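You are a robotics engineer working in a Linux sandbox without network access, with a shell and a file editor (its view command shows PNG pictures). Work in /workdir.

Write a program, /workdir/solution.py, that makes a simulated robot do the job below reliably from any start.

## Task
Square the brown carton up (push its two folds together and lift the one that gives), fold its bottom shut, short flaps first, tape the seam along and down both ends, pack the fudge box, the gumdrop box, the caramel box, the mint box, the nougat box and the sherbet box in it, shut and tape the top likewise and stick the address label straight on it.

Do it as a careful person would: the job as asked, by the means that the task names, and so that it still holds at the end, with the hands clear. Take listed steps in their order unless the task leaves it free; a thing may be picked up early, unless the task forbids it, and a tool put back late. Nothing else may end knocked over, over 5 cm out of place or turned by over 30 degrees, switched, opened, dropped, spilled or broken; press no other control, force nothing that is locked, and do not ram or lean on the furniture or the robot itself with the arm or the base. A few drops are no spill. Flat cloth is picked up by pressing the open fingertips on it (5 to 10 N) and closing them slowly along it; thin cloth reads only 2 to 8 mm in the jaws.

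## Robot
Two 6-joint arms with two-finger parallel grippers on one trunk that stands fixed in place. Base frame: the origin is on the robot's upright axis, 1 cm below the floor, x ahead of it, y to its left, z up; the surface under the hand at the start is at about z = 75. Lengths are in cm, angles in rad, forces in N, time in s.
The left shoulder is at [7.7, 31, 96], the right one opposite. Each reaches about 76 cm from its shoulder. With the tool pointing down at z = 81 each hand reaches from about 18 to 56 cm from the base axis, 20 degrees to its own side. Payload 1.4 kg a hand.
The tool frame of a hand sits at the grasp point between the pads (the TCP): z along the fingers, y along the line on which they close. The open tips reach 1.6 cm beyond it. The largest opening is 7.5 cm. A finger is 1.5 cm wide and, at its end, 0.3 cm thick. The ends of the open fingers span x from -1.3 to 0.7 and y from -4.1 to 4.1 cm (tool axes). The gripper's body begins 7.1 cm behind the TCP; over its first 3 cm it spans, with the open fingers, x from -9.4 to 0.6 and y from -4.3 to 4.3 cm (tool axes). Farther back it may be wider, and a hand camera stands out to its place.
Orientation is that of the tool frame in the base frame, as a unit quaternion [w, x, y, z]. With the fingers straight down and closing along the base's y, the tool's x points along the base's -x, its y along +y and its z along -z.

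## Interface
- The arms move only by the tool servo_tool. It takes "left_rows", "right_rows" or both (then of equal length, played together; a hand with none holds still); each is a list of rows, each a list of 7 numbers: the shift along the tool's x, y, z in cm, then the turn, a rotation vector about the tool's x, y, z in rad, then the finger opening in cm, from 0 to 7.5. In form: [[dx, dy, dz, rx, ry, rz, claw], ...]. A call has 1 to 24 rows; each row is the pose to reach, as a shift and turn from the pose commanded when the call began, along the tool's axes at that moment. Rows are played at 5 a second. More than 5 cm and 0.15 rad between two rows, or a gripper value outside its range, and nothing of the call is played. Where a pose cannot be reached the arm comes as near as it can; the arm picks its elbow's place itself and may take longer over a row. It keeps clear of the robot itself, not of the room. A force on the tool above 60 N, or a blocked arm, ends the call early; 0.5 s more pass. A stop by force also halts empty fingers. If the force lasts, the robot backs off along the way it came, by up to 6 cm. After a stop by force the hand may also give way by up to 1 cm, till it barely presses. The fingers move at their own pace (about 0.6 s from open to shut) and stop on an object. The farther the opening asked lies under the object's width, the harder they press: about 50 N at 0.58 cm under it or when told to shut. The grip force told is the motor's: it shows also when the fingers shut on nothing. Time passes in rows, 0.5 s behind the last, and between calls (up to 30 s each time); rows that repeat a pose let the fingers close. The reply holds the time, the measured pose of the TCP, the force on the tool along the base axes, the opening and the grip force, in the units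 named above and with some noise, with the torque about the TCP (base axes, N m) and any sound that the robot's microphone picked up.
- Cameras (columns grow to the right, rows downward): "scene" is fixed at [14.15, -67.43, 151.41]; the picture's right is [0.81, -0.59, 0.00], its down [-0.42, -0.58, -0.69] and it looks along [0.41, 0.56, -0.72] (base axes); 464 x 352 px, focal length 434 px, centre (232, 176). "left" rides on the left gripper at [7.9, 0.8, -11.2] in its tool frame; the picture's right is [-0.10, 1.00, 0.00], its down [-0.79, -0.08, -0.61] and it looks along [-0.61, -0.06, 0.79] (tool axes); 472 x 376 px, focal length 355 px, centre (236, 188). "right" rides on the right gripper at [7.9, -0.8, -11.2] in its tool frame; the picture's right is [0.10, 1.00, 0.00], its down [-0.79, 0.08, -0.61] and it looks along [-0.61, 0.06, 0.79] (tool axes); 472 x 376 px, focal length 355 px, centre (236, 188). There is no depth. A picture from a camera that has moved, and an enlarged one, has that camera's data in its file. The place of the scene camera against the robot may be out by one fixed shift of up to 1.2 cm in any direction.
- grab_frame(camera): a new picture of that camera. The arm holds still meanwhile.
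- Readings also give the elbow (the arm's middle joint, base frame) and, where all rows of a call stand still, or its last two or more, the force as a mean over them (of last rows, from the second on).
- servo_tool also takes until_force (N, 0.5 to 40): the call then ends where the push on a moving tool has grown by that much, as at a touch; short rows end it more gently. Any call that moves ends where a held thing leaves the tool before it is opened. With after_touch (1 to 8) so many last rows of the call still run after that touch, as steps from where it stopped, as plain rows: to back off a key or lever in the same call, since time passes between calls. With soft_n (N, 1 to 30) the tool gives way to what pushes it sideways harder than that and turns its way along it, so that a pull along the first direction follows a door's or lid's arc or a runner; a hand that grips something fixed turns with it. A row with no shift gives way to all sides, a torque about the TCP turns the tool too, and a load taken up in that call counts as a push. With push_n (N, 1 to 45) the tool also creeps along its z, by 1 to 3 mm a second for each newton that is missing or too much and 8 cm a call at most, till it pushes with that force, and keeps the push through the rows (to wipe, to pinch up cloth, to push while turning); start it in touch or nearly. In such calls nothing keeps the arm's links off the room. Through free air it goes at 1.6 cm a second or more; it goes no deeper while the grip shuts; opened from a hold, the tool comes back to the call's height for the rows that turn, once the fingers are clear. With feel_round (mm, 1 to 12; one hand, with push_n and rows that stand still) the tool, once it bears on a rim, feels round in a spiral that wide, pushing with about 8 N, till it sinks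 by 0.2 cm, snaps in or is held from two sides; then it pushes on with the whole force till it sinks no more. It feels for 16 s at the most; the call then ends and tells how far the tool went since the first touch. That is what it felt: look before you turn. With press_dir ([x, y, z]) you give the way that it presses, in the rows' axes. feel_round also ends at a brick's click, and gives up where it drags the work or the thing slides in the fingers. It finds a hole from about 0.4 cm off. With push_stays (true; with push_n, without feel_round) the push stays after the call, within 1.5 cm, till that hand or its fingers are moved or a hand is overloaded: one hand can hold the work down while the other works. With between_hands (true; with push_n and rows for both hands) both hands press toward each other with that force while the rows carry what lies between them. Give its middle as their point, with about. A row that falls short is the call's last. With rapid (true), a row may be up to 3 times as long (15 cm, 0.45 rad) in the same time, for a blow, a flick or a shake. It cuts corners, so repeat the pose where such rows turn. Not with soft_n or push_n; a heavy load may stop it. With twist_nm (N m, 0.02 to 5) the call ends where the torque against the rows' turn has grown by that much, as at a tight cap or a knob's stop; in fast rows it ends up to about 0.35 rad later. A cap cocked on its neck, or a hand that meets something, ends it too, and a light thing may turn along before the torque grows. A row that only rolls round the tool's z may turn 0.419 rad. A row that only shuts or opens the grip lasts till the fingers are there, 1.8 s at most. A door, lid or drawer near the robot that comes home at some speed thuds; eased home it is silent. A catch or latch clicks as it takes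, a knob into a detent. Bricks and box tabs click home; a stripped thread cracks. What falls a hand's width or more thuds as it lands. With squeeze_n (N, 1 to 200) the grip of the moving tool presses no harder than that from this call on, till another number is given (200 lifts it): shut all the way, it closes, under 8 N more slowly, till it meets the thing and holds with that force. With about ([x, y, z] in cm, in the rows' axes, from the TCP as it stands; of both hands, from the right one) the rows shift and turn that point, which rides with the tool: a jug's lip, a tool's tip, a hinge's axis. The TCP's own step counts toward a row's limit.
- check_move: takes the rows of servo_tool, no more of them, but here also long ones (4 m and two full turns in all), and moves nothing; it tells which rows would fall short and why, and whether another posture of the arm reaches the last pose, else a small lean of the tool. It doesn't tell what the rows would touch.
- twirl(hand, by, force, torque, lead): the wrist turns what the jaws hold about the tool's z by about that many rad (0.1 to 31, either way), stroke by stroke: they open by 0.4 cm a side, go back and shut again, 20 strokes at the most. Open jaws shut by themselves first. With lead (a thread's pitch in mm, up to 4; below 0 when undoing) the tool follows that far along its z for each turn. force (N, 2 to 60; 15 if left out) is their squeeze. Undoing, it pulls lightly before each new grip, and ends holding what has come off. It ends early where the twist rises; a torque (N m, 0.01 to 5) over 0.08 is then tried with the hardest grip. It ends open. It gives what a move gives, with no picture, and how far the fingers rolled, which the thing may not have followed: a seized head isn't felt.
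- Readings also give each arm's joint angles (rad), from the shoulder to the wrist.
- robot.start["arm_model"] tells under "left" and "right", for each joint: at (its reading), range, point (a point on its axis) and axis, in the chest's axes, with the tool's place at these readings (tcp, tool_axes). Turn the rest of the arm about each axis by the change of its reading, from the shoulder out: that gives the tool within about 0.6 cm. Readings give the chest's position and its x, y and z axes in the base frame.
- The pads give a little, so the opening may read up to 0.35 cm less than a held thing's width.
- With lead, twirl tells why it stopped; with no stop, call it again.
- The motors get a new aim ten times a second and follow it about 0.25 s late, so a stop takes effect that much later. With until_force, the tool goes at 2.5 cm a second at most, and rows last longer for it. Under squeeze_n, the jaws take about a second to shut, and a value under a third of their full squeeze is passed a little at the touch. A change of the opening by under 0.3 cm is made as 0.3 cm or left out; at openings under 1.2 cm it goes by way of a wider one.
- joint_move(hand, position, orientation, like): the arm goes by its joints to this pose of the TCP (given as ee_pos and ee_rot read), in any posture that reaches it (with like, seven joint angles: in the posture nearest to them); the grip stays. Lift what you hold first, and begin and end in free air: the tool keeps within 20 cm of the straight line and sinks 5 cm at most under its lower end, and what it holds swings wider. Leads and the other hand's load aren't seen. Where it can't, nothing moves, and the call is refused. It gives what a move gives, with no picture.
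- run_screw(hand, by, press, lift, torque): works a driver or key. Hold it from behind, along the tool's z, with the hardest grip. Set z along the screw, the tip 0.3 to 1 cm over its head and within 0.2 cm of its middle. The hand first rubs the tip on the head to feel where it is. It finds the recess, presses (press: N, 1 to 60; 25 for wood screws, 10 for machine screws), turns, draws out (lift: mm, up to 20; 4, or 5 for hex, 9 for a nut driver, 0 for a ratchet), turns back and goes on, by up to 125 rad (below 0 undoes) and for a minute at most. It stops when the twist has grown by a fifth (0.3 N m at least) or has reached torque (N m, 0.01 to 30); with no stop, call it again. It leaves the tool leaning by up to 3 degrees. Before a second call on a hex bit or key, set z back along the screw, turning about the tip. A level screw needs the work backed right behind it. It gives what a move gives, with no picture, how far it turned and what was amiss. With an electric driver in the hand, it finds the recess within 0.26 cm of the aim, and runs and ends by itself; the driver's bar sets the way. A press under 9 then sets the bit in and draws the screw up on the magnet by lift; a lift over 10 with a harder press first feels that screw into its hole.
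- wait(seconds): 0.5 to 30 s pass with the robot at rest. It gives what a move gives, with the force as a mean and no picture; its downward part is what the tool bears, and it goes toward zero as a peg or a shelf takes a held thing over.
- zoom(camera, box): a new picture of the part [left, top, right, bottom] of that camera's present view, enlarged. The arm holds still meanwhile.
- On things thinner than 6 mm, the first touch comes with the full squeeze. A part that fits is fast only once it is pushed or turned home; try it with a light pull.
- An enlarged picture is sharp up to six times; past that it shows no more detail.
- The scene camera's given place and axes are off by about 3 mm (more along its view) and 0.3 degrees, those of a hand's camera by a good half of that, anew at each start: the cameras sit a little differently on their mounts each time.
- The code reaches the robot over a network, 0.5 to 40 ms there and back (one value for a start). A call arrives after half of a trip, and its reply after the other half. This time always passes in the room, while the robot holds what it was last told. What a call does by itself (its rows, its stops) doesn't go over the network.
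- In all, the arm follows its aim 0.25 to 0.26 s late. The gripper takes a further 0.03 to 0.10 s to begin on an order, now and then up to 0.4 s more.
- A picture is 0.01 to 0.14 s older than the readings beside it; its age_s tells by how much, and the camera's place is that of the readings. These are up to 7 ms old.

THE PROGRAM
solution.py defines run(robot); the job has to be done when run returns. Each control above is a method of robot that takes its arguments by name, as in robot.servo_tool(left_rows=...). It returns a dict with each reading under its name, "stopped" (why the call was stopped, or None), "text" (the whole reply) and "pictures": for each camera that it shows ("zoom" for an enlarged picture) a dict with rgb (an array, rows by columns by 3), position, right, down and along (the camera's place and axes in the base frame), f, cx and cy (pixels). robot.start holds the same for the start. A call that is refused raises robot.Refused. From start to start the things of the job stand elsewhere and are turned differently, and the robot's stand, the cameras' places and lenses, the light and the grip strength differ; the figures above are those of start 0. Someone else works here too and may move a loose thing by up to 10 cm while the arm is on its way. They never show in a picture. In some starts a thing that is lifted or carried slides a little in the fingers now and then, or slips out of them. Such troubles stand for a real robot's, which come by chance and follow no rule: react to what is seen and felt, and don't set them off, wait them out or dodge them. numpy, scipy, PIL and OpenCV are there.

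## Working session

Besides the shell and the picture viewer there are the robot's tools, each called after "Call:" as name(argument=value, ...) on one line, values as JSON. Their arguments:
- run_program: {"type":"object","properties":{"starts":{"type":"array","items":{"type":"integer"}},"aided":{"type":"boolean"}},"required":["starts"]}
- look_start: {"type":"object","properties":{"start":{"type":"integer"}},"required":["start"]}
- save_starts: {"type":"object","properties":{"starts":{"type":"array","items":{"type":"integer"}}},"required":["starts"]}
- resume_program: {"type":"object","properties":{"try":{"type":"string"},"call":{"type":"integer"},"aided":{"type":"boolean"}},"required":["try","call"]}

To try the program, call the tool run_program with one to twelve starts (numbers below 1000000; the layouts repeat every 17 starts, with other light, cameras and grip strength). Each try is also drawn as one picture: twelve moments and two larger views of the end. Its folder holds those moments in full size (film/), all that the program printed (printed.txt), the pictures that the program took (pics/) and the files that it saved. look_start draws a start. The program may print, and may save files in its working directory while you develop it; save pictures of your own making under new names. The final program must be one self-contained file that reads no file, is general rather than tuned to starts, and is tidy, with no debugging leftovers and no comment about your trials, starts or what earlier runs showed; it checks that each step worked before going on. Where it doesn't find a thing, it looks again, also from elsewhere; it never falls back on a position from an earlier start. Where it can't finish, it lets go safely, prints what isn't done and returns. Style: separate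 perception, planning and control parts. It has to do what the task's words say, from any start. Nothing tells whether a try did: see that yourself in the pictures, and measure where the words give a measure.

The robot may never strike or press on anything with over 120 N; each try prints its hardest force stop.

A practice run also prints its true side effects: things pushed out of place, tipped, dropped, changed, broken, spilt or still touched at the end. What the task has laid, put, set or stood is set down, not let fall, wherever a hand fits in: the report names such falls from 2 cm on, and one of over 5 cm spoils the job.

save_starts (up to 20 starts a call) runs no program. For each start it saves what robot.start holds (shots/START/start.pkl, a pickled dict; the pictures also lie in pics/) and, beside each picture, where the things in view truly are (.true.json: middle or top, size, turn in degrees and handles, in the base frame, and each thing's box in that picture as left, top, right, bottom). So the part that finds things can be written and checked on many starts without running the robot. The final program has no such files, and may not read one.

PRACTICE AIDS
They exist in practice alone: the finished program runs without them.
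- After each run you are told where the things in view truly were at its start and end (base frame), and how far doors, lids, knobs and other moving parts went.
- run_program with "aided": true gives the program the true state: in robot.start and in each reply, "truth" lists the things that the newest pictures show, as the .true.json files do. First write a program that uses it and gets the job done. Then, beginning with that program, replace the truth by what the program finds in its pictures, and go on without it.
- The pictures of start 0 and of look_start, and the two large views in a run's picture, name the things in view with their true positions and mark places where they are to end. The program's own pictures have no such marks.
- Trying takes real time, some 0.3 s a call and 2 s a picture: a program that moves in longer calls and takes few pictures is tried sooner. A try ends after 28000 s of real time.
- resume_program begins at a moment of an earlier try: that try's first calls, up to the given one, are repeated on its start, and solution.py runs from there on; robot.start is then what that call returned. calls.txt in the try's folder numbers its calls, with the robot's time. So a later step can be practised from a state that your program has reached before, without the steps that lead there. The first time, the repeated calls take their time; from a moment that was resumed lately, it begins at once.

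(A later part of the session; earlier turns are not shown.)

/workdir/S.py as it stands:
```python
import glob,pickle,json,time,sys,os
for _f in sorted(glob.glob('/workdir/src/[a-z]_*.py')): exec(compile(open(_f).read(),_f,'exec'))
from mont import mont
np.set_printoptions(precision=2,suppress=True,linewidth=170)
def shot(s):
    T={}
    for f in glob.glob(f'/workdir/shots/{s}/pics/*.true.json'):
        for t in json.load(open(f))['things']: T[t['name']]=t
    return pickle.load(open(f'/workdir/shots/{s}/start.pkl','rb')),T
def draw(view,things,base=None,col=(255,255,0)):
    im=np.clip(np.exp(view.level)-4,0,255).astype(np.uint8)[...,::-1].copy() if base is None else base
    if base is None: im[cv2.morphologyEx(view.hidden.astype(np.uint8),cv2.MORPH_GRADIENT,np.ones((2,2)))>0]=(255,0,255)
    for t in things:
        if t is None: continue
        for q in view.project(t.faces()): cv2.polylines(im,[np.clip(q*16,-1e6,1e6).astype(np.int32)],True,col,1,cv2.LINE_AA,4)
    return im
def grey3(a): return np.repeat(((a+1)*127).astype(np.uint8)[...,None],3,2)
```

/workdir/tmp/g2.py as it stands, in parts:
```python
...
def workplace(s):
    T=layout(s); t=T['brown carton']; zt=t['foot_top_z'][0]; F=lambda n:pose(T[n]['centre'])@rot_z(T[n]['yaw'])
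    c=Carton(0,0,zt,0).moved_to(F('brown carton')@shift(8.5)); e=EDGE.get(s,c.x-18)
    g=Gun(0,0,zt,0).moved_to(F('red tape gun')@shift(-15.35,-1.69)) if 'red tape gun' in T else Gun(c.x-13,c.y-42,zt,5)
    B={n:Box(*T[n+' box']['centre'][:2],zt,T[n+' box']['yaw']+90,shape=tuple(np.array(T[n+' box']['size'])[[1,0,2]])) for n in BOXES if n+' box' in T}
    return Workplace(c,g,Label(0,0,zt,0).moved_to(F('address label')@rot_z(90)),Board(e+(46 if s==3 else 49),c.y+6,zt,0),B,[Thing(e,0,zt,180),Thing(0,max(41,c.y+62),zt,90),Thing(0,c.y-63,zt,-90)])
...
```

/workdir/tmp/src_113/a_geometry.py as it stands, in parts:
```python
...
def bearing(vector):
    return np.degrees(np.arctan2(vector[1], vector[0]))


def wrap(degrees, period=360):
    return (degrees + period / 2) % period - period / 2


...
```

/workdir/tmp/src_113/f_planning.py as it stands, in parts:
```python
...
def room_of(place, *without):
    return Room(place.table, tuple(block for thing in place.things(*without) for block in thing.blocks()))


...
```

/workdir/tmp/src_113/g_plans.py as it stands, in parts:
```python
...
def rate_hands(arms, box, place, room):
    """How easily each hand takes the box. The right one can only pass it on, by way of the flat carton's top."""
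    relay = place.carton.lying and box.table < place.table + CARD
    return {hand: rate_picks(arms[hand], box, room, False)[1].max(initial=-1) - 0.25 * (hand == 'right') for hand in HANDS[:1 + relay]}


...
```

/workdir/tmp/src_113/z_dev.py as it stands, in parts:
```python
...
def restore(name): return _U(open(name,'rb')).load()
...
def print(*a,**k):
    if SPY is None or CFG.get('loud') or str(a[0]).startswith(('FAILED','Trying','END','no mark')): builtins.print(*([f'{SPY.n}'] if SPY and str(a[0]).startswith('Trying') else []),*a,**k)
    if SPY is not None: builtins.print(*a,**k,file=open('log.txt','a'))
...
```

```bash
cd /workdir && grep -n "^#\|Trying\|heard\|stopped\|FAILED" runs/113_start120/log.txt | cut -c1-140; ./show take_box carrying_box move_box plan_packing pack_box pack grip_gently
```

```text
1:#0 look over the  @63 30s
7:#1 lay the tape g @84 3s
33:   [191] stopped in row 5 (left hand): the held thing left the tool; the commanded pose is now the measured one
35:Trying again: a move was cut short (stopped in row 5 (left hand): the held thing left the tool; the commanded pose is now the measured on
48:   [240] stopped in row 1 (left hand): the held thing left the tool; the commanded pose is now the measured one
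49:Trying again: a move was cut short (stopped in row 1 (left hand): the held thing left the tool; the commanded pose is now the measured on
79:   [345] stopped in row 8 (left hand): the held thing left the tool; the commanded pose is now the measured one
80:Trying again: a move was cut short (stopped in row 8 (left hand): the held thing left the tool; the commanded pose is now the measured on
93:   [374] heard: crack
110:Trying again: something lies where the gumdrop box is to go
116:#2 make room for  @447 42s
148:#3 square the car @509 5s
154:#4 stand it botto @528 2s
175:#5 fold the short @595 7s
196:#6 fold the long  @657 6s
235:   [728] heard: snap
246:#7 tape the botto @751 7s
252:#8 lay the carton @773 1s
258:#9 stand it on it @790 1s
277:#10 spread the top @839 3s
290:#11 pack the fudge @880 2s
299:   [917] stopped in row 5 (left hand): the held thing left the tool; the commanded pose is now the measured one
300:Trying again: a move was cut short (stopped in row 5 (left hand): the held thing left the tool; the commanded pose is now the measured o
324:   [994] stopped in row 5 (left hand): the held thing left the tool; the commanded pose is now the measured one
326:Trying again: a move was cut short (stopped in row 5 (left hand): the held thing left the tool; the commanded pose is now the measured o
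345:#12 pack the gumdr @1043 12s
358:#13 pack the caram @1081 2s
371:#14 pack the mint  @1117 3s
384:#15 pack the nouga @1157 3s
397:#16 pack the sherb @1201 3s
421:#17 fold the short @1272 7s
444:#18 fold the long  @1331 6s
478:   [1388] heard: snap
519:   [1462] heard: snap
530:#19 tape the top @1485 9s
555:#20 stick the labe @1556 5s
561:#21 put the tape g @1571 1s
562:#22 take the hands @1574 0s
# j_job.py
    def take_box(self, name, hand, pick):
        hands, box = self.hands, self.place.boxes[name]
        hands.travel(OTHER[hand], REST[OTHER[hand]], self.room())
        hands.grip(**{hand: OPEN})
        hands.travel(hand, shift(z=6) @ pick, self.room())
        if not self.eyes.still_there(self.eyes.view(hand), box, lambda view: like_box(view, name, box.place)):
            raise Trouble(f'the {name} box has been moved')
        if hands.lower(hand, pick, [4.8, 4.1, 3.6, 0]) > 1.3:
            raise Trouble(f'a finger has come down on the {name} box')
        if not hands.grip_gently(hand, box.width_in(pick)):
            raise Trouble(f'the fingers do not meet the {name} box')
        hands.move(**{hand: shift(z=6) @ pick}, step=1.2)
        if not -1 < hands.opening(hand) - box.size[1] < 1.4:
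            hands.move(**{hand: pick}, step=1.2)
            raise Trouble(f'the {name} box is not well in the hand')
# j_job.py
    def carrying_box(self, name, hand, pick, load):
        """After trouble on the way the box is put back or, if it has slipped out, expected under the hand."""
        hands, box = self.hands, self.place.boxes[name]
        self.take_box(name, hand, pick)
        hands.load[hand] = load
        try:
            yield
        except Trouble:
            with contextlib.suppress(Trouble):
                if hands.holds(hand):
                    hands.travel(hand, shift(z=5) @ pick, self.room(box), step=3)
                    hands.move(**{hand: pick}, step=1.2)
            x, y, _ = place_of(hands.tool(hand))
            self.place.boxes[name] = replace(box, x=x, y=y, table=self.place.table)
            self.eyes.fallen.append(self.place.boxes[name])
            raise
        finally:
            hands.load[hand] = None
# j_job.py
    def move_box(self, name, hand, goals, merits):
        hands, place, box = self.hands, self.place, self.place.boxes[name]
        room = self.room_round(box)
        index, pick, put = plan_transfer(hands.arm[hand], box, goals, merits, room, room, OPEN, neat=False)
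        with self.carrying_box(name, hand, pick, box_load(box, inverse(put) @ goals[index])):
            hands.travel(hand, shift(z=5) @ put, self.room(box), step=3)
            if hands.lower(hand, put, [3.5, 0]) > 1.5:
                raise Trouble(f'something lies where the {name} box is to go')
        place.boxes[name] = replace(box.moved_to(goals[index]), table=goals[index][2, 3])
        hands.grip(**{hand: OPEN})
        hands.move(**{hand: shift(z=5) @ put})
# j_job.py
    def plan_packing(self, box, packed):
        """The hand leans toward the middle, as the open fingers are wider than the box."""
        arm, carton = self.hands.arm['left'], self.place.carton
        release, panels = box.size[1] + 0.8, carton.blocks()[:8]
        tilt, turn, closer = grid([-6, -3, 0, 3, 6, 9, 12], [0, 180], [0, 0.35, 0.7] if packed.x < 3 else [0])
        goals = (carton.frame @ packed.frame @ shift(closer, 0, 0.3 + 0.07 * np.abs(tilt))
                 @ rot_x(7 * np.sign(packed.y)) @ rot_y(tilt) @ rot_z(turn))
        room, entrance = (self.room(box, carton).plus(panels[::2], spare=0.2).plus(panels[1::2], spare=vec(0, spare, 0.3))
                          for spare in ((0.7, 1) if packed.x < 3 else (2, 2)))
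        index, pick, put = plan_transfer(arm, box, goals, -0.006 * np.abs(tilt) - 0.15 * closer,
                                         self.room_round(box), room, release, neat=True)
        load = box_load(box, inverse(put) @ goals[index])
        return pick, load, plan_entry(arm, carton, put, max(1.8, 4.4 - packed.table), entrance, release), put
# j_job.py
    def pack_box(self, name):
        hands, place = self.hands, self.place
        box = self.eyes.look_at_box(name)
        if place.carton.holds(box):
            return
        packed = packing_place(place.carton, box)
        try:
            pick, load, entry, put = self.plan_packing(box, packed)
        except NoWay:
            self.fetch_box(name, busy_ground(self.packing_area()))
            return
        with self.carrying_box(name, 'left', pick, load):
            hands.travel('left', entry[0], self.room(box), step=3)
            hands.move(left=entry[1:], step=1.5)
            put = pose(place_of(entry[-1] - hands.tool('left')) * [1, 1, 0.5]) @ put
            hands.move(left=put, step=0.8)
        place.boxes[name] = replace(box.moved_to(place.carton.frame @ packed.frame), table=place.table + packed.table)
        hands.grip(left=hands.opening('left') + 1)
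        hands.move(left=[shift(z=2) @ put, *entry[-2::-1]], step=2)
# j_job.py
    def pack(self, name):
        place = self.place
        self.until(lambda: place.carton.holds(place.boxes[name]) and place.boxes[name] not in self.eyes.fallen,
                   lambda: self.pack_box(name), tries=8)
        box = place.boxes.pop(name)
        place.carton = replace(place.carton, contents=(*place.carton.contents, packing_place(place.carton, box)))
        self.eyes.look_at_carton(['left'], x=1, y=1, yaw=3)
# h_control.py
    def grip_gently(self, hand, width):
        """Take hold of thin card of about this width; gives whether the fingers met it.

        The jaws close by steps of 0.3 cm, and a whole step into the card would crush it. So single steps are taken
        from ever narrower openings till one ends in a light squeeze, which is then kept up.
        """
        start = min(OPEN - 0.4, width + 0.8)
        while start > width - 0.6:
            self.gap[hand] = start
            self.send({hand: [self.sent[hand]] * 2}, gaps=[start + 0.4, start])
            start = min(start, self.opening(hand) + 0.02)
            self.grip(**{hand: self.opening(hand) - 0.21})
            force = self.reading[f'{hand}_finger_force']
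            if force > GENTLE + 0.3:
                self.grip(GENTLE, **{hand: 0})
                return True
            start -= np.clip((GENTLE + 1 - force) / 38, 0.03, 0.1)
        return False
```

```bash
cd /workdir && sed -n '72,115p' runs/113_start120/log.txt | cut -c1-200; sed -n '365,380p' runs/113_start120/calls.txt | tr '\n' ' '; ./show Box
```

```text
   322 sherbet (57.7,13.2,28) [7.4 4.9 3.1] (array([ 0.1,  0.2, -0.1]), 0, [5.0, 7.5, 3.1])
   325 . lower:4 | l tip -27.0 9.2 5.4 lag 0.0 0.1 0.1 F -2 -4 1 g7.5/0
   326 . lower:4 | l tip -27.1 9.0 4.5 lag 0.1 0.3 0.3 F 0 0 0 g7.5/0
   327 . lower:4 | l tip -27.0 9.5 4.5 lag -0.0 0.1 0.1 F -2 -4 0 g7.5/0
   328 . lower:4 | l tip -27.0 9.2 0.9 lag -0.0 0.1 -0.1 F -0 1 1 g7.5/0
   343 gripped [(4.91, 4.6), (7.49, 0.1)]
   344 . take_box:11 | l tip -27.1 8.8 5.9 lag 0.1 0.4 0.7 F 1 3 -2 g4.9/5
   [345] stopped in row 8 (left hand): the held thing left the tool; the commanded pose is now the measured one
Trying again: a move was cut short (stopped in row 8 (left hand): the held thing left the tool; the commanded pose is now the measured one)
   347 . let_go:6 | l tip -46.3 6.3 8.0 lag -0.1 -0.0 0.0 F -0 -1 0 g0.0/46
   348 . draw_back:4 | l tip -45.5 4.0 13.1 lag 0.0 0.4 0.5 F -1 -1 -2 g0.0/45
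   349 . let_go:6 | r tip 43.4 -47.3 29.1 lag -0.0 0.0 -0.0 F 0 0 1 g7.5/0
   350 . draw_back:4 | r tip 41.1 -46.5 34.6 lag 0.1 -0.1 -0.0 F -0 1 -3 g7.5/0
   350 sync left [ 0.4 -0.1  0.5]
   355 sync right [-0.1 -0.1 -0. ]
   362 sherbet (59.7,23.6,24) [8.5 3.5 5.6] (array([ 0.7, -0.1, -2. ]), -3, [5.0, 7.5, 3.1])
   367 sherbet (59.2,23.7,14) [8.5 3.5 5.6] (array([ 0.2, -0. , -2. ]), -13, [5.0, 7.5, 3.1])
   370 . lower:4 | l tip -37.4 9.7 7.5 lag -0.0 0.1 0.1 F -1 1 1 g7.5/0
   371 . lower:4 | l tip -37.4 9.8 6.8 lag -0.1 0.1 0.2 F -1 -0 1 g7.5/0
   372 . lower:4 | l tip -37.5 9.8 6.5 lag -0.1 0.1 0.1 F -0 -0 1 g7.5/0
   373 . lower:4 | l tip -37.5 9.8 2.8 lag -0.1 0.0 0.1 F 0 2 0 g7.5/0
   [374] heard: crack
   376 gripped [(4.41, 8.0), (7.49, 0.0)]
   377 . take_box:11 | l tip -37.5 9.4 8.1 lag 0.0 0.4 0.6 F -0 -0 -2 g4.4/7
   379 . lower:4 | l tip -51.1 2.0 5.9 lag -0.1 0.3 0.4 F 1 -2 0 g4.4/8
   380 . lower:4 | l tip -51.1 2.2 2.8 lag -0.0 0.4 0.4 F 0 -2 0 g4.4/8
   382 . move_box:10 | l tip -51.1 2.2 7.7 lag -0.0 0.1 0.1 F 1 1 -2 g7.5/0
   390 caramel (54.7,21.0,-71) [7.6 5.  3.3] (array([ 0.1,  0.1, -0.1]), 0, [5.2, 7.8, 3.3])
   395 gumdrop (65.5,24.8,-62) [8.1 5.2 2.9] (array([ 0.3,  0.1, -0. ]), 0, [5.2, 8.1, 2.9])
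   398 . lower:4 | l tip -37.0 17.0 5.3 lag -0.1 -0.1 0.3 F -0 -0 1 g7.5/0
   399 . lower:4 | l tip -37.0 16.8 5.0 lag -0.1 -0.1 0.2 F 0 0 1 g7.5/0
   400 . lower:4 | l tip -37.0 16.8 4.4 lag -0.2 0.0 0.2 F 1 -0 1 g7.5/0
   401 . lower:4 | l tip -37.1 16.8 0.9 lag -0.1 0.1 0.1 F 0 -3 2 g7.5/0
   426 gripped [(5.34, 4.8), (7.49, 0.0)]
   427 . take_box:11 | l tip -36.9 16.6 6.4 lag -0.2 0.3 0.4 F -1 4 -3 g5.0/6
   429 . lower:4 | l tip -44.7 12.0 3.8 lag 0.0 0.3 0.5 F -0 0 0 g5.0/6
   430 . lower:4 | l tip -44.8 13.2 2.7 lag 0.2 -0.7 -1.3 F -0 -4 5 g5.0/7
   433 . carrying_box:12 | l tip -37.0 17.6 2.6 lag -0.1 -0.7 -1.8 F 1 -5 6 g5.0/7
Trying again: something lies where the gumdrop box is to go
   434 . let_go:6 | l tip -37.0 17.7 2.8 lag 0.0 -0.1 -0.1 F 0 -2 -2 g5.0/6
   436 . draw_back:4 | l tip -39.1 15.5 7.7 lag 0.0 -0.0 0.3 F -1 7 -0 g7.5/0
   437 . let_go:6 | r tip 43.6 -47.6 29.3 lag -0.0 0.1 0.0 F -0 0 -0 g7.5/0
   438 . draw_back:4 | r tip 41.6 -46.8 34.7 lag -0.2 0.0 0.1 F -2 0 -4 g7.5/0
   447 gumdrop (65.6,24.2,-48) [8.  5.1 2.9] (array([ 0.1,  0. , -0.1]), 1, [5.2, 8.1, 2.9])
365 514.0 s servo_tool 366 514.1 s grab_frame 367 514.1 s zoom 368 520.9 s servo_tool 369 520.9 s grab_frame 370 521.7 s servo_tool 371 522.4 s servo_tool 372 523.1 s servo_tool 373 524.4 s servo_tool 374 526.0 s servo_tool 375 527.3 s servo_tool 376 528.5 s servo_tool 377 530.0 s servo_tool 378 531.7 s servo_tool 379 532.6 s servo_tool 380 533.8 s servo_tool # c_things.py
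class Box(Thing):
    """A box of sweets, with x along its longer side on the table."""
    shape: tuple = (7.5, 5., 3.)

    size = property(lambda self: np.multiply.outer(self.scale, self.shape))
    middle = property(lambda self: self.frame @ shift(z=self.size[..., 2] / 2))
    footing = property(lambda self: (np.zeros(3), self.size[0] / 2))     # middle and radius of where it rubs on the table

    def blocks(self):
        return [Block(self.middle, self.size / 2)]

    def push_spots(self):
        """In the middle and near the ends of each side, so low that the box does not topple."""
        side, end = grid(np.arange(4), [-1, 0, 1])
        return rot_z(90 * side) @ shift(-self.size[side % 2] / 2 - 0.5, end * (self.size[1 - side % 2] / 2 - 1.1), 1.2)

    def width_in(self, tool):
        """The opening at which both pads meet the box, which is wider if they are askew."""
        square = abs(tool[:3, 1] @ self.middle[:3, 1])
        return (self.size[1] + 1.5 * np.sqrt(max(0, 1 - square ** 2))) / square

    def faces(self):
        return self.blocks()[0].faces()
```

```bash
cd /workdir && export PYTHONPATH=$PYTHONPATH:.:tmp OMP_NUM_THREADS=1 OPENBLAS_NUM_THREADS=1; cat tmp/bv.py; ./show find_box look_at_box look_for like_box still_there; rm -f tmp/m.png; python tmp/bv.py runs/113_start120/look0362.pkl runs/113_start120/look0367.pkl
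```

```text
"""show what find_box sees in a saved look: bv.py look.pkl [stage]"""
from S import *
import S,sys
d=restore(sys.argv[1]); n=d['a'][0]; P=d['before']; box=P.boxes[n]; t=d['truth'].get(n+' box'); print(box, t and (apply(d['G'],t['centre']),t['yaw']+90,t['tilt']))
ag=S.agreement; T=[]
def a(th,s):
    r=ag(th,s); v=s.view; im=np.clip(np.exp(v.level)-4,0,255).astype(np.uint8)[...,::-1].copy(); lk=np.dstack([(127+127*s.likeness).astype(np.uint8)]*3).copy()
    for f in th.faces(): cv2.polylines(lk,[np.rint(v.project(f)).astype(np.int32)],True,(0,0,255),1)
    c=v.project(place_of(th.middle)); h=8*v.focal/norm(place_of(v.frame)-th.place); M=np.array([[80/h,0,80-c[0]*80/h],[0,80/h,80-c[1]*80/h]])
    o=np.vstack([cv2.warpAffine(x,M,(160,160)) for x in (im,lk)]); cv2.putText(o,'%.2f %.2f'%r,(3,175),0,.45,(0,255,0)); T.append(o); return r
S.agreement=a; hv=[]; k=0
for sh in d['shots']:
    v=d['cal'].view(sh)
    if sh.camera!='scene': hv.append(v); continue
    b=find_box(n,box,(4,13,26)[k],[w.beside(P.carton) for w in hv+[v]],P.things(box)); k+=1; print(b,len(T))
    if b: break
cv2.imwrite('tmp/m.png',np.hstack(T[:8]))
# e_find.py
def find_box(name, expected, reach, views, others):
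    """The named box within reach of where it is expected, but not on one of the other things.

    It is taken to lie flat unless another face fits clearly better.
    """
    size, hue, _ = BOXES[name]
    guesses = around(expected, reach, 1, [0])
    free = np.all([block.distance(guesses.place + UP) > 1.2 for thing in others for block in thing.blocks()], 0)
    if not free.any():
        return None
    guesses = replace(guesses, x=guesses.x[free], y=guesses.y[free], yaw=expected.yaw)
    seed, contrast = best_contrast(guesses, views, [like_hue(view, hue) for view in views],
                                   np.vstack([ring(1.3, 2), ring(2.6, 1.5)]), ring(6.5, 2, 16))
    if contrast < 0.1:
        return None
    best, best_score = None, 0
    for shape in np.take(size, [(0, 1, 2), (0, 2, 1), (1, 2, 0)]):
        box, score = fit_seed(replace(seed, scale=1., shape=tuple(shape)), dict(x=1.2, y=1.2, yaw=50, scale=0.05), views,
                              lambda view: like_box(view, name, seed.place))
        if score > 1.2 * best_score:
            best, best_score = box, score
    return best
# i_eyes.py
    def look_at_box(self, name):
        place, box = self.place, self.place.boxes[name]
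        place.boxes[name] = self.look_for(box, lambda reach, views: find_box(name, box, reach, views, place.things(box)),
                                          HANDS if box.y < 5 else ('left', 'left'), 0)
        return place.boxes[name]
# i_eyes.py
    def look_for(self, thing, find, hands, height):
        """Find a thing again from two sides. If it is not where it was, search farther afield, with idle arms out of the way."""
        middle, views = thing.faces().reshape(-1, 3).mean(0), []
        for reach, distances in ((4, (18, 30)), (13, (28, 45)), (26, (38, 58)))[thing in self.fallen:]:
            for hand in HANDS:
                if reach > 10 and hand not in hands and not self.hands.busy(hand):
                    self.hands.travel(hand, REST[hand], room_of(self.place))
            for hand in hands:
                views += self.glance(hand, middle, np.add(distances, height), views, steepness=30)
            found = find(reach, [view.beside(self.place.carton) for view in views + [self.close_up(middle, 20 + height + 2 * reach)]])
            if found:
                return found
        raise Trouble(f'the {type(thing).__name__.lower()} is not to be seen')
# e_find.py
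def like_box(view, name, place):
    """Likeness to the box's two colours or, less so, to its white; the print on it is filled in. Glare tells nothing."""
    _, hue, band_hue = BOXES[name]
    ground = np.where(view.hidden, view.table_light, view.light)
    table_light = np.percentile(view.sample(ground, view.project(place + ring(7.5, 0, 24))), 60)
    white = np.maximum(0.7 * ramp(view.light - table_light, 0.03, 0.13), 0.5 * (view.light > GLARE)) * (norm(view.tint) < 0.25)
    likeness = np.maximum.reduce([like_hue(view, hue), like_hue(view, band_hue), white])
    size = int(0.5 * view.focal / norm(place_of(view.frame) - place)) * 2 + 1
    return 2 * cv2.morphologyEx(likeness, cv2.MORPH_CLOSE, cv2.getStructuringElement(cv2.MORPH_ELLIPSE, (size, size))) - 1
# i_eyes.py
    def still_there(self, view, thing, likeness):
        """Whether the view, as far as it can tell, shows the thing in its place. A doubt that a search did not bear out is dropped."""
        match, visible = agreement(thing, Sighting(view, likeness(view)))
        if match > 0.6 or visible < 0.2 or any(norm(thing.place - other.place) < 1 for other in self.doubted):
            return True
        self.doubted.append(thing)
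        return False
Box(x=np.float64(56.01104072815155), y=np.float64(32.6687362876254), table=np.float64(74.5055812939874), yaw=np.float64(28.17775704623894), scale=np.float64(1.02685878868982), shape=(np.float64(7.25), np.float64(4.8), np.float64(3.0))) (array([59.04, 23.7 , 79.31]), 27.0, 4)
None 0Traceback (most recent call last):
  File "/workdir/tmp/bv.py", line 17, in <module>
    cv2.imwrite('tmp/m.png',np.hstack(T[:8]))
                            ~~~~~~~~~^^^^^^^
    return _nx.concatenate(arrs, 1, dtype=dtype, casting=casting)
           ~~~~~~~~~~~~~~~^^^^^^^^^^^^^^^^^^^^^^^^^^^^^^^^^^^^^^^
ValueError: need at least one array to concatenate
```

View /workdir/tmp/m.png

```text
The path /workdir/tmp/m.png does not exist. Please provide a valid path.
```

```bash
cd /workdir && sed -n '/^#1/,$p' runs/113_start133/log.txt | grep -v "let_go\|draw_back\|sync\|lower:4\|gripped\|take_box" | cut -c1-150 | tail -70; ./show nudge_box drag_box plan_drag plan_box_nudge awkwardness plan_nudge
```

```text
#1 lay the tape g @83 2s
   89 mint (39.8,26.2,-3) [6.5 4.2 2. ] (array([-0.2,  0.2, -0.1]), 1, [4.2, 6.6, 2.1])
   117 . move_box:10 | l tip -61.3 -1.9 6.2 lag 0.1 -0.2 -0.3 F 0 -0 -2 g7.5/0
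   125 fudge (53.6,23.4,-37) [7.4 4.8 3.1] (array([-0.2,  0.3, -0. ]), 0, [4.9, 7.5, 3.2])
   152 . move_box:10 | l tip -54.9 5.1 5.8 lag 0.2 -0.0 -0.1 F 0 -0 -2 g7.5/0
   160 nougat (68.5,15.6,87) [7.4 4.1 2.6] (array([-0. ,  0.2, -0.1]), 0, [4.1, 7.5, 2.6])
   163 . drag_box:7 | l tip -25.3 20.0 2.8 lag -0.8 -1.9 -3.0 F 0 1 4 g0.0/38
   165 . drag_box:9 | l tip -27.8 -9.3 0.5 lag 0.1 0.1 0.1 F 1 3 -2 g0.0/37
   166 . drag_box:10 | l tip -26.6 -6.9 6.7 lag 0.0 -0.1 -0.1 F -1 0 -2 g0.0/38
   185 nougat (65.2,16.1,87) [7.2 2.5 4. ] (array([ 0. ,  0.4, -0.1]), 26, [4.1, 7.5, 2.6])
   190 nougat (65.2,16.0,88) [7.4 2.6 4.1] (array([ 0. ,  0.3, -0. ]), 27, [4.1, 7.5, 2.6])
   193 . drag_box:7 | l tip -25.9 16.5 4.0 lag -0.6 -1.8 -2.2 F 0 1 4 g0.0/36
   195 . drag_box:9 | l tip -28.1 -10.1 2.0 lag 0.1 0.1 0.1 F 1 2 -1 g0.0/36
   196 . drag_box:10 | l tip -27.0 -7.4 8.0 lag -0.0 0.2 0.1 F -1 -0 -2 g0.0/36
   215 nougat (61.8,16.2,86) [7.4 4.1 2.6] (array([-0. ,  0.5, -0.1]), -1, [4.1, 7.5, 2.6])
   220 nougat (61.9,16.1,87) [7.4 4.1 2.6] (array([-0. ,  0.3, -0.1]), 0, [4.1, 7.5, 2.6])
   [258] stopped in row 3 (left hand): the held thing left the tool; the commanded pose is now the measured one
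Trying again: a move was cut short (stopped in row 3 (left hand): the held thing left the tool; the commanded pose is now the measured one)
   274 nougat (62.0,15.9,102) [7.5 4.2 2.6] (array([-0.2,  0.2, -0.1]), 2, [4.1, 7.5, 2.6])
   309 . move_box:10 | l tip -58.9 -11.2 5.9 lag 0.1 -0.0 -0.1 F -0 0 -2 g7.5/0
   318 sherbet (72.9,3.0,-85) [6.9 4.6 2.9] (array([ 0.1,  0.3, -0.1]), -1, [4.5, 6.8, 2.8])
   323 . drag_box:7 | l tip -12.5 24.0 3.3 lag -1.3 -2.3 -4.7 F -0 -2 5 g0.0/37
   325 . drag_box:9 | l tip -37.5 9.7 -0.1 lag -0.2 -0.3 -0.3 F 1 1 -1 g0.0/36
   326 . drag_box:10 | l tip -36.6 11.3 6.7 lag 0.1 0.1 0.1 F 0 1 -2 g0.0/37
   345 sherbet (72.3,3.5,-83) [6.9 4.6 2.9] (array([-0. ,  0.3, -0.1]), 0, [4.5, 6.8, 2.8])
   351 sherbet (72.3,3.5,-83) [6.9 4.6 2.9] (array([ 0. ,  0.3, -0.1]), 0, [4.5, 6.8, 2.8])
   356 . drag_box:7 | l tip -12.9 23.3 3.2 lag -1.3 -2.3 -4.5 F -1 -2 5 g0.0/40
   358 . drag_box:9 | l tip -37.9 8.8 -0.1 lag -0.1 0.1 -0.1 F 1 2 -2 g0.0/40
   359 . drag_box:10 | l tip -37.2 10.8 6.9 lag 0.1 0.1 0.0 F 1 2 -2 g0.0/40
   378 sherbet (72.0,3.8,-83) [6.9 4.6 2.9] (array([ 0.1,  0.3, -0.1]), 0, [4.5, 6.8, 2.8])
   384 sherbet (72.0,3.8,-83) [6.9 4.6 2.9] (array([ 0.1,  0.4, -0.1]), 0, [4.5, 6.8, 2.8])
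   391 . nudge:7 | r tip -13.5 25.4 5.6 lag -0.0 0.0 0.1 F -3 5 -3 g0.0/39
   400 sherbet (73.4,8.0,-85) [6.9 4.6 2.9] (array([ 0. ,  0.5, -0.1]), 0, [4.5, 6.8, 2.8])
   406 . drag_box:7 | l tip -17.5 24.6 3.0 lag -1.1 -2.5 -4.9 F -1 -2 6 g0.0/41
   408 . drag_box:9 | l tip -36.5 2.6 -0.2 lag -0.3 -0.6 -0.8 F 1 1 -2 g0.0/41
   409 . drag_box:10 | l tip -35.9 4.7 6.8 lag 0.0 0.1 0.0 F 0 1 -2 g0.0/40
   428 sherbet (73.5,7.8,-87) [6.9 4.6 2.9] (array([ 0.1,  0.3, -0.1]), -2, [4.5, 6.8, 2.8])
   433 sherbet (73.4,7.9,-85) [6.8 4.5 2.8] (array([ 0.1,  0.3, -0.1]), 0, [4.5, 6.8, 2.8])
   438 . nudge:7 | l tip -19.6 24.3 5.5 lag 0.1 0.1 0.2 F -1 1 -2 g0.0/41
   447 sherbet (72.8,13.5,-88) [6.9 4.5 2.8] (array([-0. ,  0.3, -0.1]), 0, [4.5, 6.8, 2.8])
   452 . nudge:7 | l tip -25.1 24.1 5.3 lag 0.0 0.2 0.3 F -1 1 -2 g0.0/40
   461 sherbet (74.1,19.2,-110) [6.9 4.5 2.8] (array([-0. ,  0.5, -0.1]), 2, [4.5, 6.8, 2.8])
   466 sherbet (74.1,19.3,-112) [6.9 4.5 2.8] (array([ 0. ,  0.6, -0.1]), 0, [4.5, 6.8, 2.8])
   471 . nudge:7 | l tip -29.9 28.8 5.8 lag -0.0 0.0 -0.1 F 0 -4 -1 g0.0/41
   480 sherbet (73.6,17.2,-117) [7.  4.6 2.9] (array([-0.1,  0.5, -0.1]), 0, [4.5, 6.8, 2.8])
   486 . nudge:7 | l tip -25.1 24.0 5.5 lag 0.1 0.2 0.2 F 1 3 -1 g0.0/41
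   495 sherbet (73.4,11.2,-82) [6.9 4.5 2.8] (array([-0. ,  0.2, -0.1]), 0, [4.5, 6.8, 2.8])
   500 sherbet (73.5,11.4,-82) [6.8 4.5 2.8] (array([ 0. ,  0.4, -0.1]), 0, [4.5, 6.8, 2.8])
   503 . drag_box:7 | l tip -20.8 24.9 3.1 lag -0.8 -2.3 -4.2 F -3 -6 7 g0.0/36
   505 . drag_box:9 | l tip -36.0 -0.5 -0.1 lag 0.0 0.2 0.1 F 1 2 -0 g0.0/36
   506 . drag_box:10 | l tip -35.5 1.9 6.9 lag -0.0 0.1 -0.0 F -0 2 -2 g0.0/36
   525 sherbet (73.3,11.3,-83) [6.9 4.5 2.8] (array([ 0. ,  0.4, -0.1]), -1, [4.5, 6.8, 2.8])
   530 sherbet (73.3,11.3,-83) [6.8 4.5 2.8] (array([ 0.1,  0.4, -0.1]), -1, [4.5, 6.8, 2.8])
   535 . nudge:7 | l tip -22.9 24.1 5.3 lag -0.0 0.4 0.3 F 0 5 -3 g0.0/40
   544 sherbet (72.4,18.8,-96) [6.9 4.5 2.8] (array([-0. ,  0.2, -0.1]), 0, [4.5, 6.8, 2.8])
   549 . nudge:7 | l tip -25.5 25.3 4.7 lag 0.1 0.5 0.9 F -0 -7 1 g0.0/35
   558 sherbet (70.6,13.0,-128) [6.9 4.6 2.8] (array([ 0. ,  0.3, -0.1]), 1, [4.5, 6.8, 2.8])
   563 . nudge:7 | l tip -21.9 26.4 5.5 lag 0.0 0.2 0.2 F 2 5 -3 g0.0/37
   572 sherbet (74.1,8.4,189) [6.8 4.5 2.8] (array([-0.1,  0.2, -0.1]), 0, [4.5, 6.8, 2.8])
   577 . nudge:7 | l tip -16.4 22.0 5.7 lag -0.1 0.1 0.0 F 2 6 -3 g0.0/41
   586 sherbet (74.2,9.9,169) [7.  4.6 2.9] (array([-0.1,  0.2, -0.1]), -1, [4.5, 6.8, 2.8])
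   589 . drag_box:7 | l tip -19.3 25.6 3.2 lag -1.1 -2.4 -4.9 F -1 -2 5 g0.0/41
   591 . drag_box:9 | l tip -30.6 -1.7 -0.2 lag -0.2 -0.4 -0.5 F 2 1 -1 g0.0/41
   592 . drag_box:10 | l tip -29.8 0.3 6.8 lag 0.1 0.2 0.1 F -0 1 -2 g0.0/41
   611 sherbet (73.7,10.3,171) [6.9 4.6 2.9] (array([ 0. ,  0.3, -0.1]), 0, [4.5, 6.8, 2.8])
FAILED make room for the carton 611 Trouble('it did not work in several tries') until:2307 < gather_boxes:2480 < run:3357
   612 end T(49.5,-10.6,-87) t90 c2 
# j_job.py
    def nudge_box(self, name):
        self.place.boxes[name] = self.nudge(*plan_box_nudge(self.hands.arm, self.place.boxes[name], self.place))
# j_job.py
    def drag_box(self, name):
        hands, box = self.hands, self.place.boxes[name]
        hand, goal, (hover, *tools, clear) = plan_drag(hands.arm, box, self.place)
        hands.travel(OTHER[hand], REST[OTHER[hand]], self.room())
        hands.grip(**{hand: 0})
        hands.travel(hand, hover, self.room())
        tools = pose(place_of(hover - hands.tool(hand))) @ np.array(tools)
        hands.move(**{hand: [tools[0], hands.pressing(hand, tools[0], -self.BEAR * UP)]}, step=0.8)
        self.place.boxes[name] = goal
        hands.move(**{hand: hands.pressing(hand, tools[1:], self.BEAR * (0.4 * unit(goal.place - box.place) - UP))}, step=0.8)
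        hands.move(**{hand: [tools[-1], clear]}, step=1.2)
# g_plans.py
def plan_drag(arms, box, place):
    """A fingertip on a box's top draws it to a handier place: the hand, the box afterwards, and the fingertip's poses.

    The first pose is above the box, and so is the last.
    """
    room, shoulder, limits = room_of(place, box), place_of(arms['left'].base), np.outer(box.size[:2], (-0.5, 0.5))
    heading, far = grid(np.arange(0, 360, 10), np.arange(3, 28, 3))
    stages = [replace(box, x=box.x + part * far * cos(heading), y=box.y + part * far * sin(heading)) for part in np.linspace(0, 1, 9)]
    first, *spaces = (distance_to(place.things(box), stage.patch(*limits)).min(1) for stage in stages)
    gain = awkwardness(box, shoulder) - awkwardness(stages[-1], shoulder)
    usable = np.flatnonzero((np.min(spaces, 0) > np.minimum(first, 1.2)) & (gain > 2))
    for index in usable[np.argsort(-(gain + 2 * np.minimum(spaces[-1], 3))[usable])]:
        way = [box.moved_to(stage.frame[index]) for stage in stages[::2]]
        tops = [pose(stage.point(0, 0, box.size[2])) for stage in way]
        frames, rooms = [shift(z=4) @ tops[0], *tops, shift(z=4) @ tops[-1]], [room.plus(stage.blocks()) for stage in (box, *way, way[-1])]
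        for hand in HANDS:
            with contextlib.suppress(NoWay):
                return hand, way[-1], plan_touch(arms[hand], frames, rooms, -UP)
    raise NoWay('there is no way to draw the box nearer')
# g_plans.py
def plan_box_nudge(arms, box, place):
    room, shoulder = room_of(place, box), place_of(arms['left'].base)
    return plan_nudge(arms, box, place, (3, 5, 7.5),
                      lambda goal: max(rate_hands(arms, goal, place, room).values()) - 0.02 * awkwardness(goal, shoulder))
# g_plans.py
def awkwardness(box, shoulder):
    """A box is easiest to grip at mid reach, away from the robot's pedestal, and if it points at the shoulder."""
    away = [box.x - shoulder[0], box.y - shoulder[1]]
    far, askew = np.hypot(*away), np.abs(wrap(box.yaw - bearing(away), 180))
    return np.abs(far - 40) + 2 * np.maximum(0, far - 70) + np.maximum(0, 32 - box.x) + 0.1 * askew
# g_plans.py
def plan_nudge(arms, thing, place, lengths, merit):
    """The push that leaves a thing with the most merit: the hand, the thing afterwards, and the poses of the fingertip.

    The first pose is above the thing, and so is the last.
    """
    room, others, options = room_of(place, thing), place.things(thing), []
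    inside = lambda stage: place.inside_edges(apply(stage.frame, stage.footing[0]))
    space = min(0.8, distance_to(others, thing.ground()).min() - 0.1)
    for spot, far in itertools.product(thing.push_spots(), lengths):
        way = [thing.pushed(spot, part * far) for part in np.linspace(0, 1, 4)]
        if distance_to(others, np.vstack([stage.ground() for stage in way])).min() > space and inside(way[-1]) > min(4, inside(thing)):
            options.append((merit(way[-1]), spot, way))
    for _, spot, way in sorted(options, key=lambda option: -option[0]):
        stages = [thing, thing, *way, way[-1]]
        frames = np.array([stage.frame for stage in stages]) @ spot @ shift([-1.5, -1.5, 0, 0, 0, 0, -1.5], 0, [4.5, 0, 0, 0, 0, 0, 4.5])
        for hand in HANDS:
            with contextlib.suppress(NoWay):
                return hand, way[-1], plan_touch(arms[hand], frames, [room.plus(stage.blocks()) for stage in stages], 0.5 * X, tip_lead)
    raise NoWay(f'there is no way to push the {type(thing).__name__.lower()} within reach')
```

```bash
cd /workdir && export PYTHONPATH=$PYTHONPATH:.:tmp OMP_NUM_THREADS=1 OPENBLAS_NUM_THREADS=1; ./show rate_hands rate_picks plan_touch tip_grip tip_lead; grep -n "def pushed" -A12 src/c_things.py; cat tmp/nu.py | head -30; cat > tmp/far.py <<'E'
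from S import *
from g2 import workplace
J=restore('runs/113_start133/fail.pkl'); arms=J.hands.arm
for L in range(17):
    P=workplace(L)
    P=P[0] if isinstance(P,tuple) else P
    o=[]
    for n,b in P.boxes.items():
        dl,dr=np.hypot(b.x-6,b.y-30),np.hypot(b.x-6,b.y+30)
        r=rate_hands(arms,b,P,room_of(P,b))
        if max(r.values())<0.03: o.append('%s (%.0f,%.0f,%.0f) dl%.0f dr%.0f ask%.0f r%.2f'%(n[:4],b.x,b.y,wrap(b.yaw,180),dl,dr,wrap(b.yaw-bearing([b.x-6,b.y-30]),180),max(r.values())))
    print(L,' | '.join(o))
E
python tmp/far.py
```

```text
# g_plans.py
def rate_hands(arms, box, place, room):
    """How easily each hand takes the box. The right one can only pass it on, by way of the flat carton's top."""
    relay = place.carton.lying and box.table < place.table + CARD
    return {hand: rate_picks(arms[hand], box, room, False)[1].max(initial=-1) - 0.25 * (hand == 'right') for hand in HANDS[:1 + relay]}
# g_plans.py
def rate_picks(arm, box, room, neat):
    """The grasps that can be had, as tool poses in the box's frame, and the comfort of each."""
    along, pitch, flip = grid(np.linspace(-1, 1, 7) * (box.size[0] / 2 - 1.7), np.arange(-78, 79, 6), [0, 180])
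    roll, skew = grid([0], [0, -6, 6]) if neat else grid([0, -9, 9, -18, 18], [0, -7, 7, -14, 14, -21, 21])
    grasps = box_grasps(box, along[:, None], pitch[:, None], flip[:, None], roll, skew)
    fits = ((np.abs(along)[:, None] + box.size[1] / 2 * np.abs(sin(skew)) < box.size[0] / 2 - 1.6)
            & (box.size[1] + np.abs(sin(skew)) + 1.2 < OPEN * cos(skew) * cos(roll))
            & (OPEN * np.abs(sin(roll)) + 1.1 < box.size[2]))
    comfort = np.full(fits.shape, -np.inf)
    comfort[fits] = rate_paths(arm, from_above(box.frame @ grasps[fits], 5), room.plus(grasped=box.blocks()), OPEN, 0)
    comfort -= 0.022 * np.abs(roll) + 0.001 * skew ** 2
    usable = np.flatnonzero(np.isfinite(comfort).any(1))
    return grasps[usable, comfort[usable].argmax(1)], (comfort.max(1) - 0.03 * along ** 2 - 0.001 * np.abs(pitch))[usable]
# f_planning.py
def plan_touch(arm, frames, rooms, force, quality=tip_grip, least=0.):
    """Poses in which a shut fingertip rides with the frames and can exert the force at their origin.

    The force is given in the frames' axes; the touch has at least the given quality.
    """
    worth = quality(ATTITUDES, force)
    paths = np.array(frames) @ fingertip_at(np.zeros(3), ATTITUDES[worth > least])[:, None]
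    comfort = rate_paths(arm, paths, rooms, 0, 4)
    alive = np.isfinite(comfort)
    aims = arm.straining(paths[alive], (frames[0][:3, :3] @ force, FINGERTIP))
    strain = joint_margin(aims).min(1) + 0.05
    if isinstance(rooms, Room) and rooms.balls:
        strain = np.minimum(strain, 0.1 * rooms.apart(*arm.balls(aims[:, 0], 0)).min(1) - 0.1)
    comfort[alive] = np.where(strain > 0, np.minimum(comfort[alive], strain), -np.inf)
    return paths[best_of(comfort + (np.minimum(worth, 0.1) + 0.1 * worth)[worth > least], 'put a fingertip there')]
# b_arm.py
def tip_grip(attitude, way):
    """Above 0 if a fingertip that presses this way touches with its rubber end."""
    edge, side, end = np.moveaxis(unit(way) @ attitude[..., :3, :3], -1, 0)
    return np.where(end > 0, 1 - np.hypot(edge / np.where(edge > 0, 0.64, 0.45), side / 0.9), -1)
# b_arm.py
def tip_lead(attitude, way):
    """Above 0 if it does not trail so much that the finger's flank would ride up on the thing."""
    return attitude[..., :3, 2] @ unit(way) + 0.15
47:    def pushed(self, spot, far):
48-        """The thing after a push along x of a frame that is given in its own. Unless that aims at its footing, it turns."""
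49-        middle, radius = self.footing
50-        ahead, beside, _ = apply(inverse(spot), middle) + 1e-4
51-        lever = beside + radius ** 2 / beside
52-        pivot = spot @ shift(ahead, lever)
53-        return self.moved_to(self.frame @ pivot @ rot_z(np.degrees(far / lever)) @ inverse(pivot))
54-
55-    def patch(self, along, across, step=3.):
56-        """Points just over the table that cover a rectangle, given by its limits in this thing's frame."""
57-        spans = [np.linspace(*limits, int(np.ptp(limits) / step) + 2) for limits in (along, across)]
58-        return apply(self.frame, vec(*grid(*spans), 1.5))
59-
from S import *
import sys,time
job=restore('runs/108_start133/fail.pkl'); place=job.place; arms=job.hands.arm
sh=place_of(arms['left'].base)
def simulate(box,tools,r=3.6,mu=0.2):
    tips=apply(tools,FINGERTIP) if np.ndim(FINGERTIP)==1 else None
    tips=np.array([apply(t,FINGERTIP) for t in tools[1:-1]])[:,:2]+np.random.randn(2)*0.3
    path=np.vstack([np.linspace(a,b,40) for a,b in zip(tips,tips[1:])])
    x,y,yaw=box.x,box.y,np.radians(box.yaw); h=box.size[:2]/2
    for p in path:
        for _ in range(3):
            R=np.array([[np.cos(yaw),-np.sin(yaw)],[np.sin(yaw),np.cos(yaw)]])
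            q=R.T@(p-[x,y]); c=np.clip(q,-h,h); d=np.linalg.norm(q-c)
            if d>=0.5 or d==0: break
            n=(c-q)/d; m=c[0]*n[1]-c[1]*n[0]
            k=(0.5-d)/(1+m*m/r**2)
            v=R@n*k; x+=v[0];y+=v[1];yaw+=k*m/r**2
    return replace(box,x=x,y=y,yaw=np.degrees(yaw))
np.random.seed(0)
cases=[(73,2.9,95),(70.7,4.8,100),(68.5,15.7,87),(72,10,76),(70,-5,60),(66,25,90),(71,-12,110)]
cases=[(72,10,76)]+[(6+d*cos(b),30+d*sin(b),b+a) for d,b,a in zip(np.random.uniform(66,74,14),np.random.uniform(-35,-8,14),np.random.uniform(40,140,14))]
for n in list(place.boxes):
    if n!='sherbet' and place.boxes[n].x>55: print('far',n,place.boxes[n].place.round(0))
for c in cases:
    box=replace(place.boxes['sherbet'],x=c[0],y=c[1],yaw=c[2],shape=(6.8,4.5,2.8),scale=1.)
    out=[]
    for i in range(6):
        place.boxes['sherbet']=box
        r=rate_hands(arms,box,place,room_of(place,box))
        out.append('(%.0f,%.0f,%.0f) %s'%(box.x,box.y,box.yaw,{k[0]:float(round(v,2)) for k,v in r.items() if v>-1}))
0 noug (74,-3,-72) dl76 dr73 ask-46 r-1.00
1 noug (66,-2,81) dl68 dr66 ask-71 r-0.38 | sher (74,10,21) dl71 dr79 ask38 r-1.00
2 fudg (20,23,-29) dl15 dr55 ask-3 r-0.11
3 sher (57,48,-83) dl54 dr93 ask77 r0.02
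4 cara (64,-11,0) dl71 dr61 ask35 r-0.03
5 sher (65,27,80) dl59 dr82 ask83 r-0.42
6 mint (63,20,-86) dl58 dr76 ask-76 r-0.09
7 fudg (23,5,-69) dl30 dr39 ask-13 r-0.10
8 mint (59,-1,9) dl61 dr61 ask39 r-0.01 | noug (60,-10,84) dl68 dr58 ask-60 r-0.13
9 mint (72,11,32) dl69 dr78 ask48 r-0.50
10 cara (64,17,75) dl59 dr74 ask88 r-0.62 | noug (71,-18,-12) dl80 dr66 ask24 r-0.11
11 cara (52,-20,-5) dl67 dr47 ask42 r-0.03
12 cara (59,-8,-69) dl66 dr58 ask-33 r-0.14
13 noug (65,12,46) dl62 dr73 ask63 r-0.20 | sher (59,-8,-79) dl65 dr57 ask-44 r-0.08
14 noug (68,15,87) dl64 dr76 ask-79 r-1.00 | sher (72,2,-84) dl72 dr74 ask-61 r-1.00
15 sher (63,-7,9) dl68 dr61 ask42 r-0.03
16 sher (64,-6,69) dl68 dr63 ask-79 r-0.13
```

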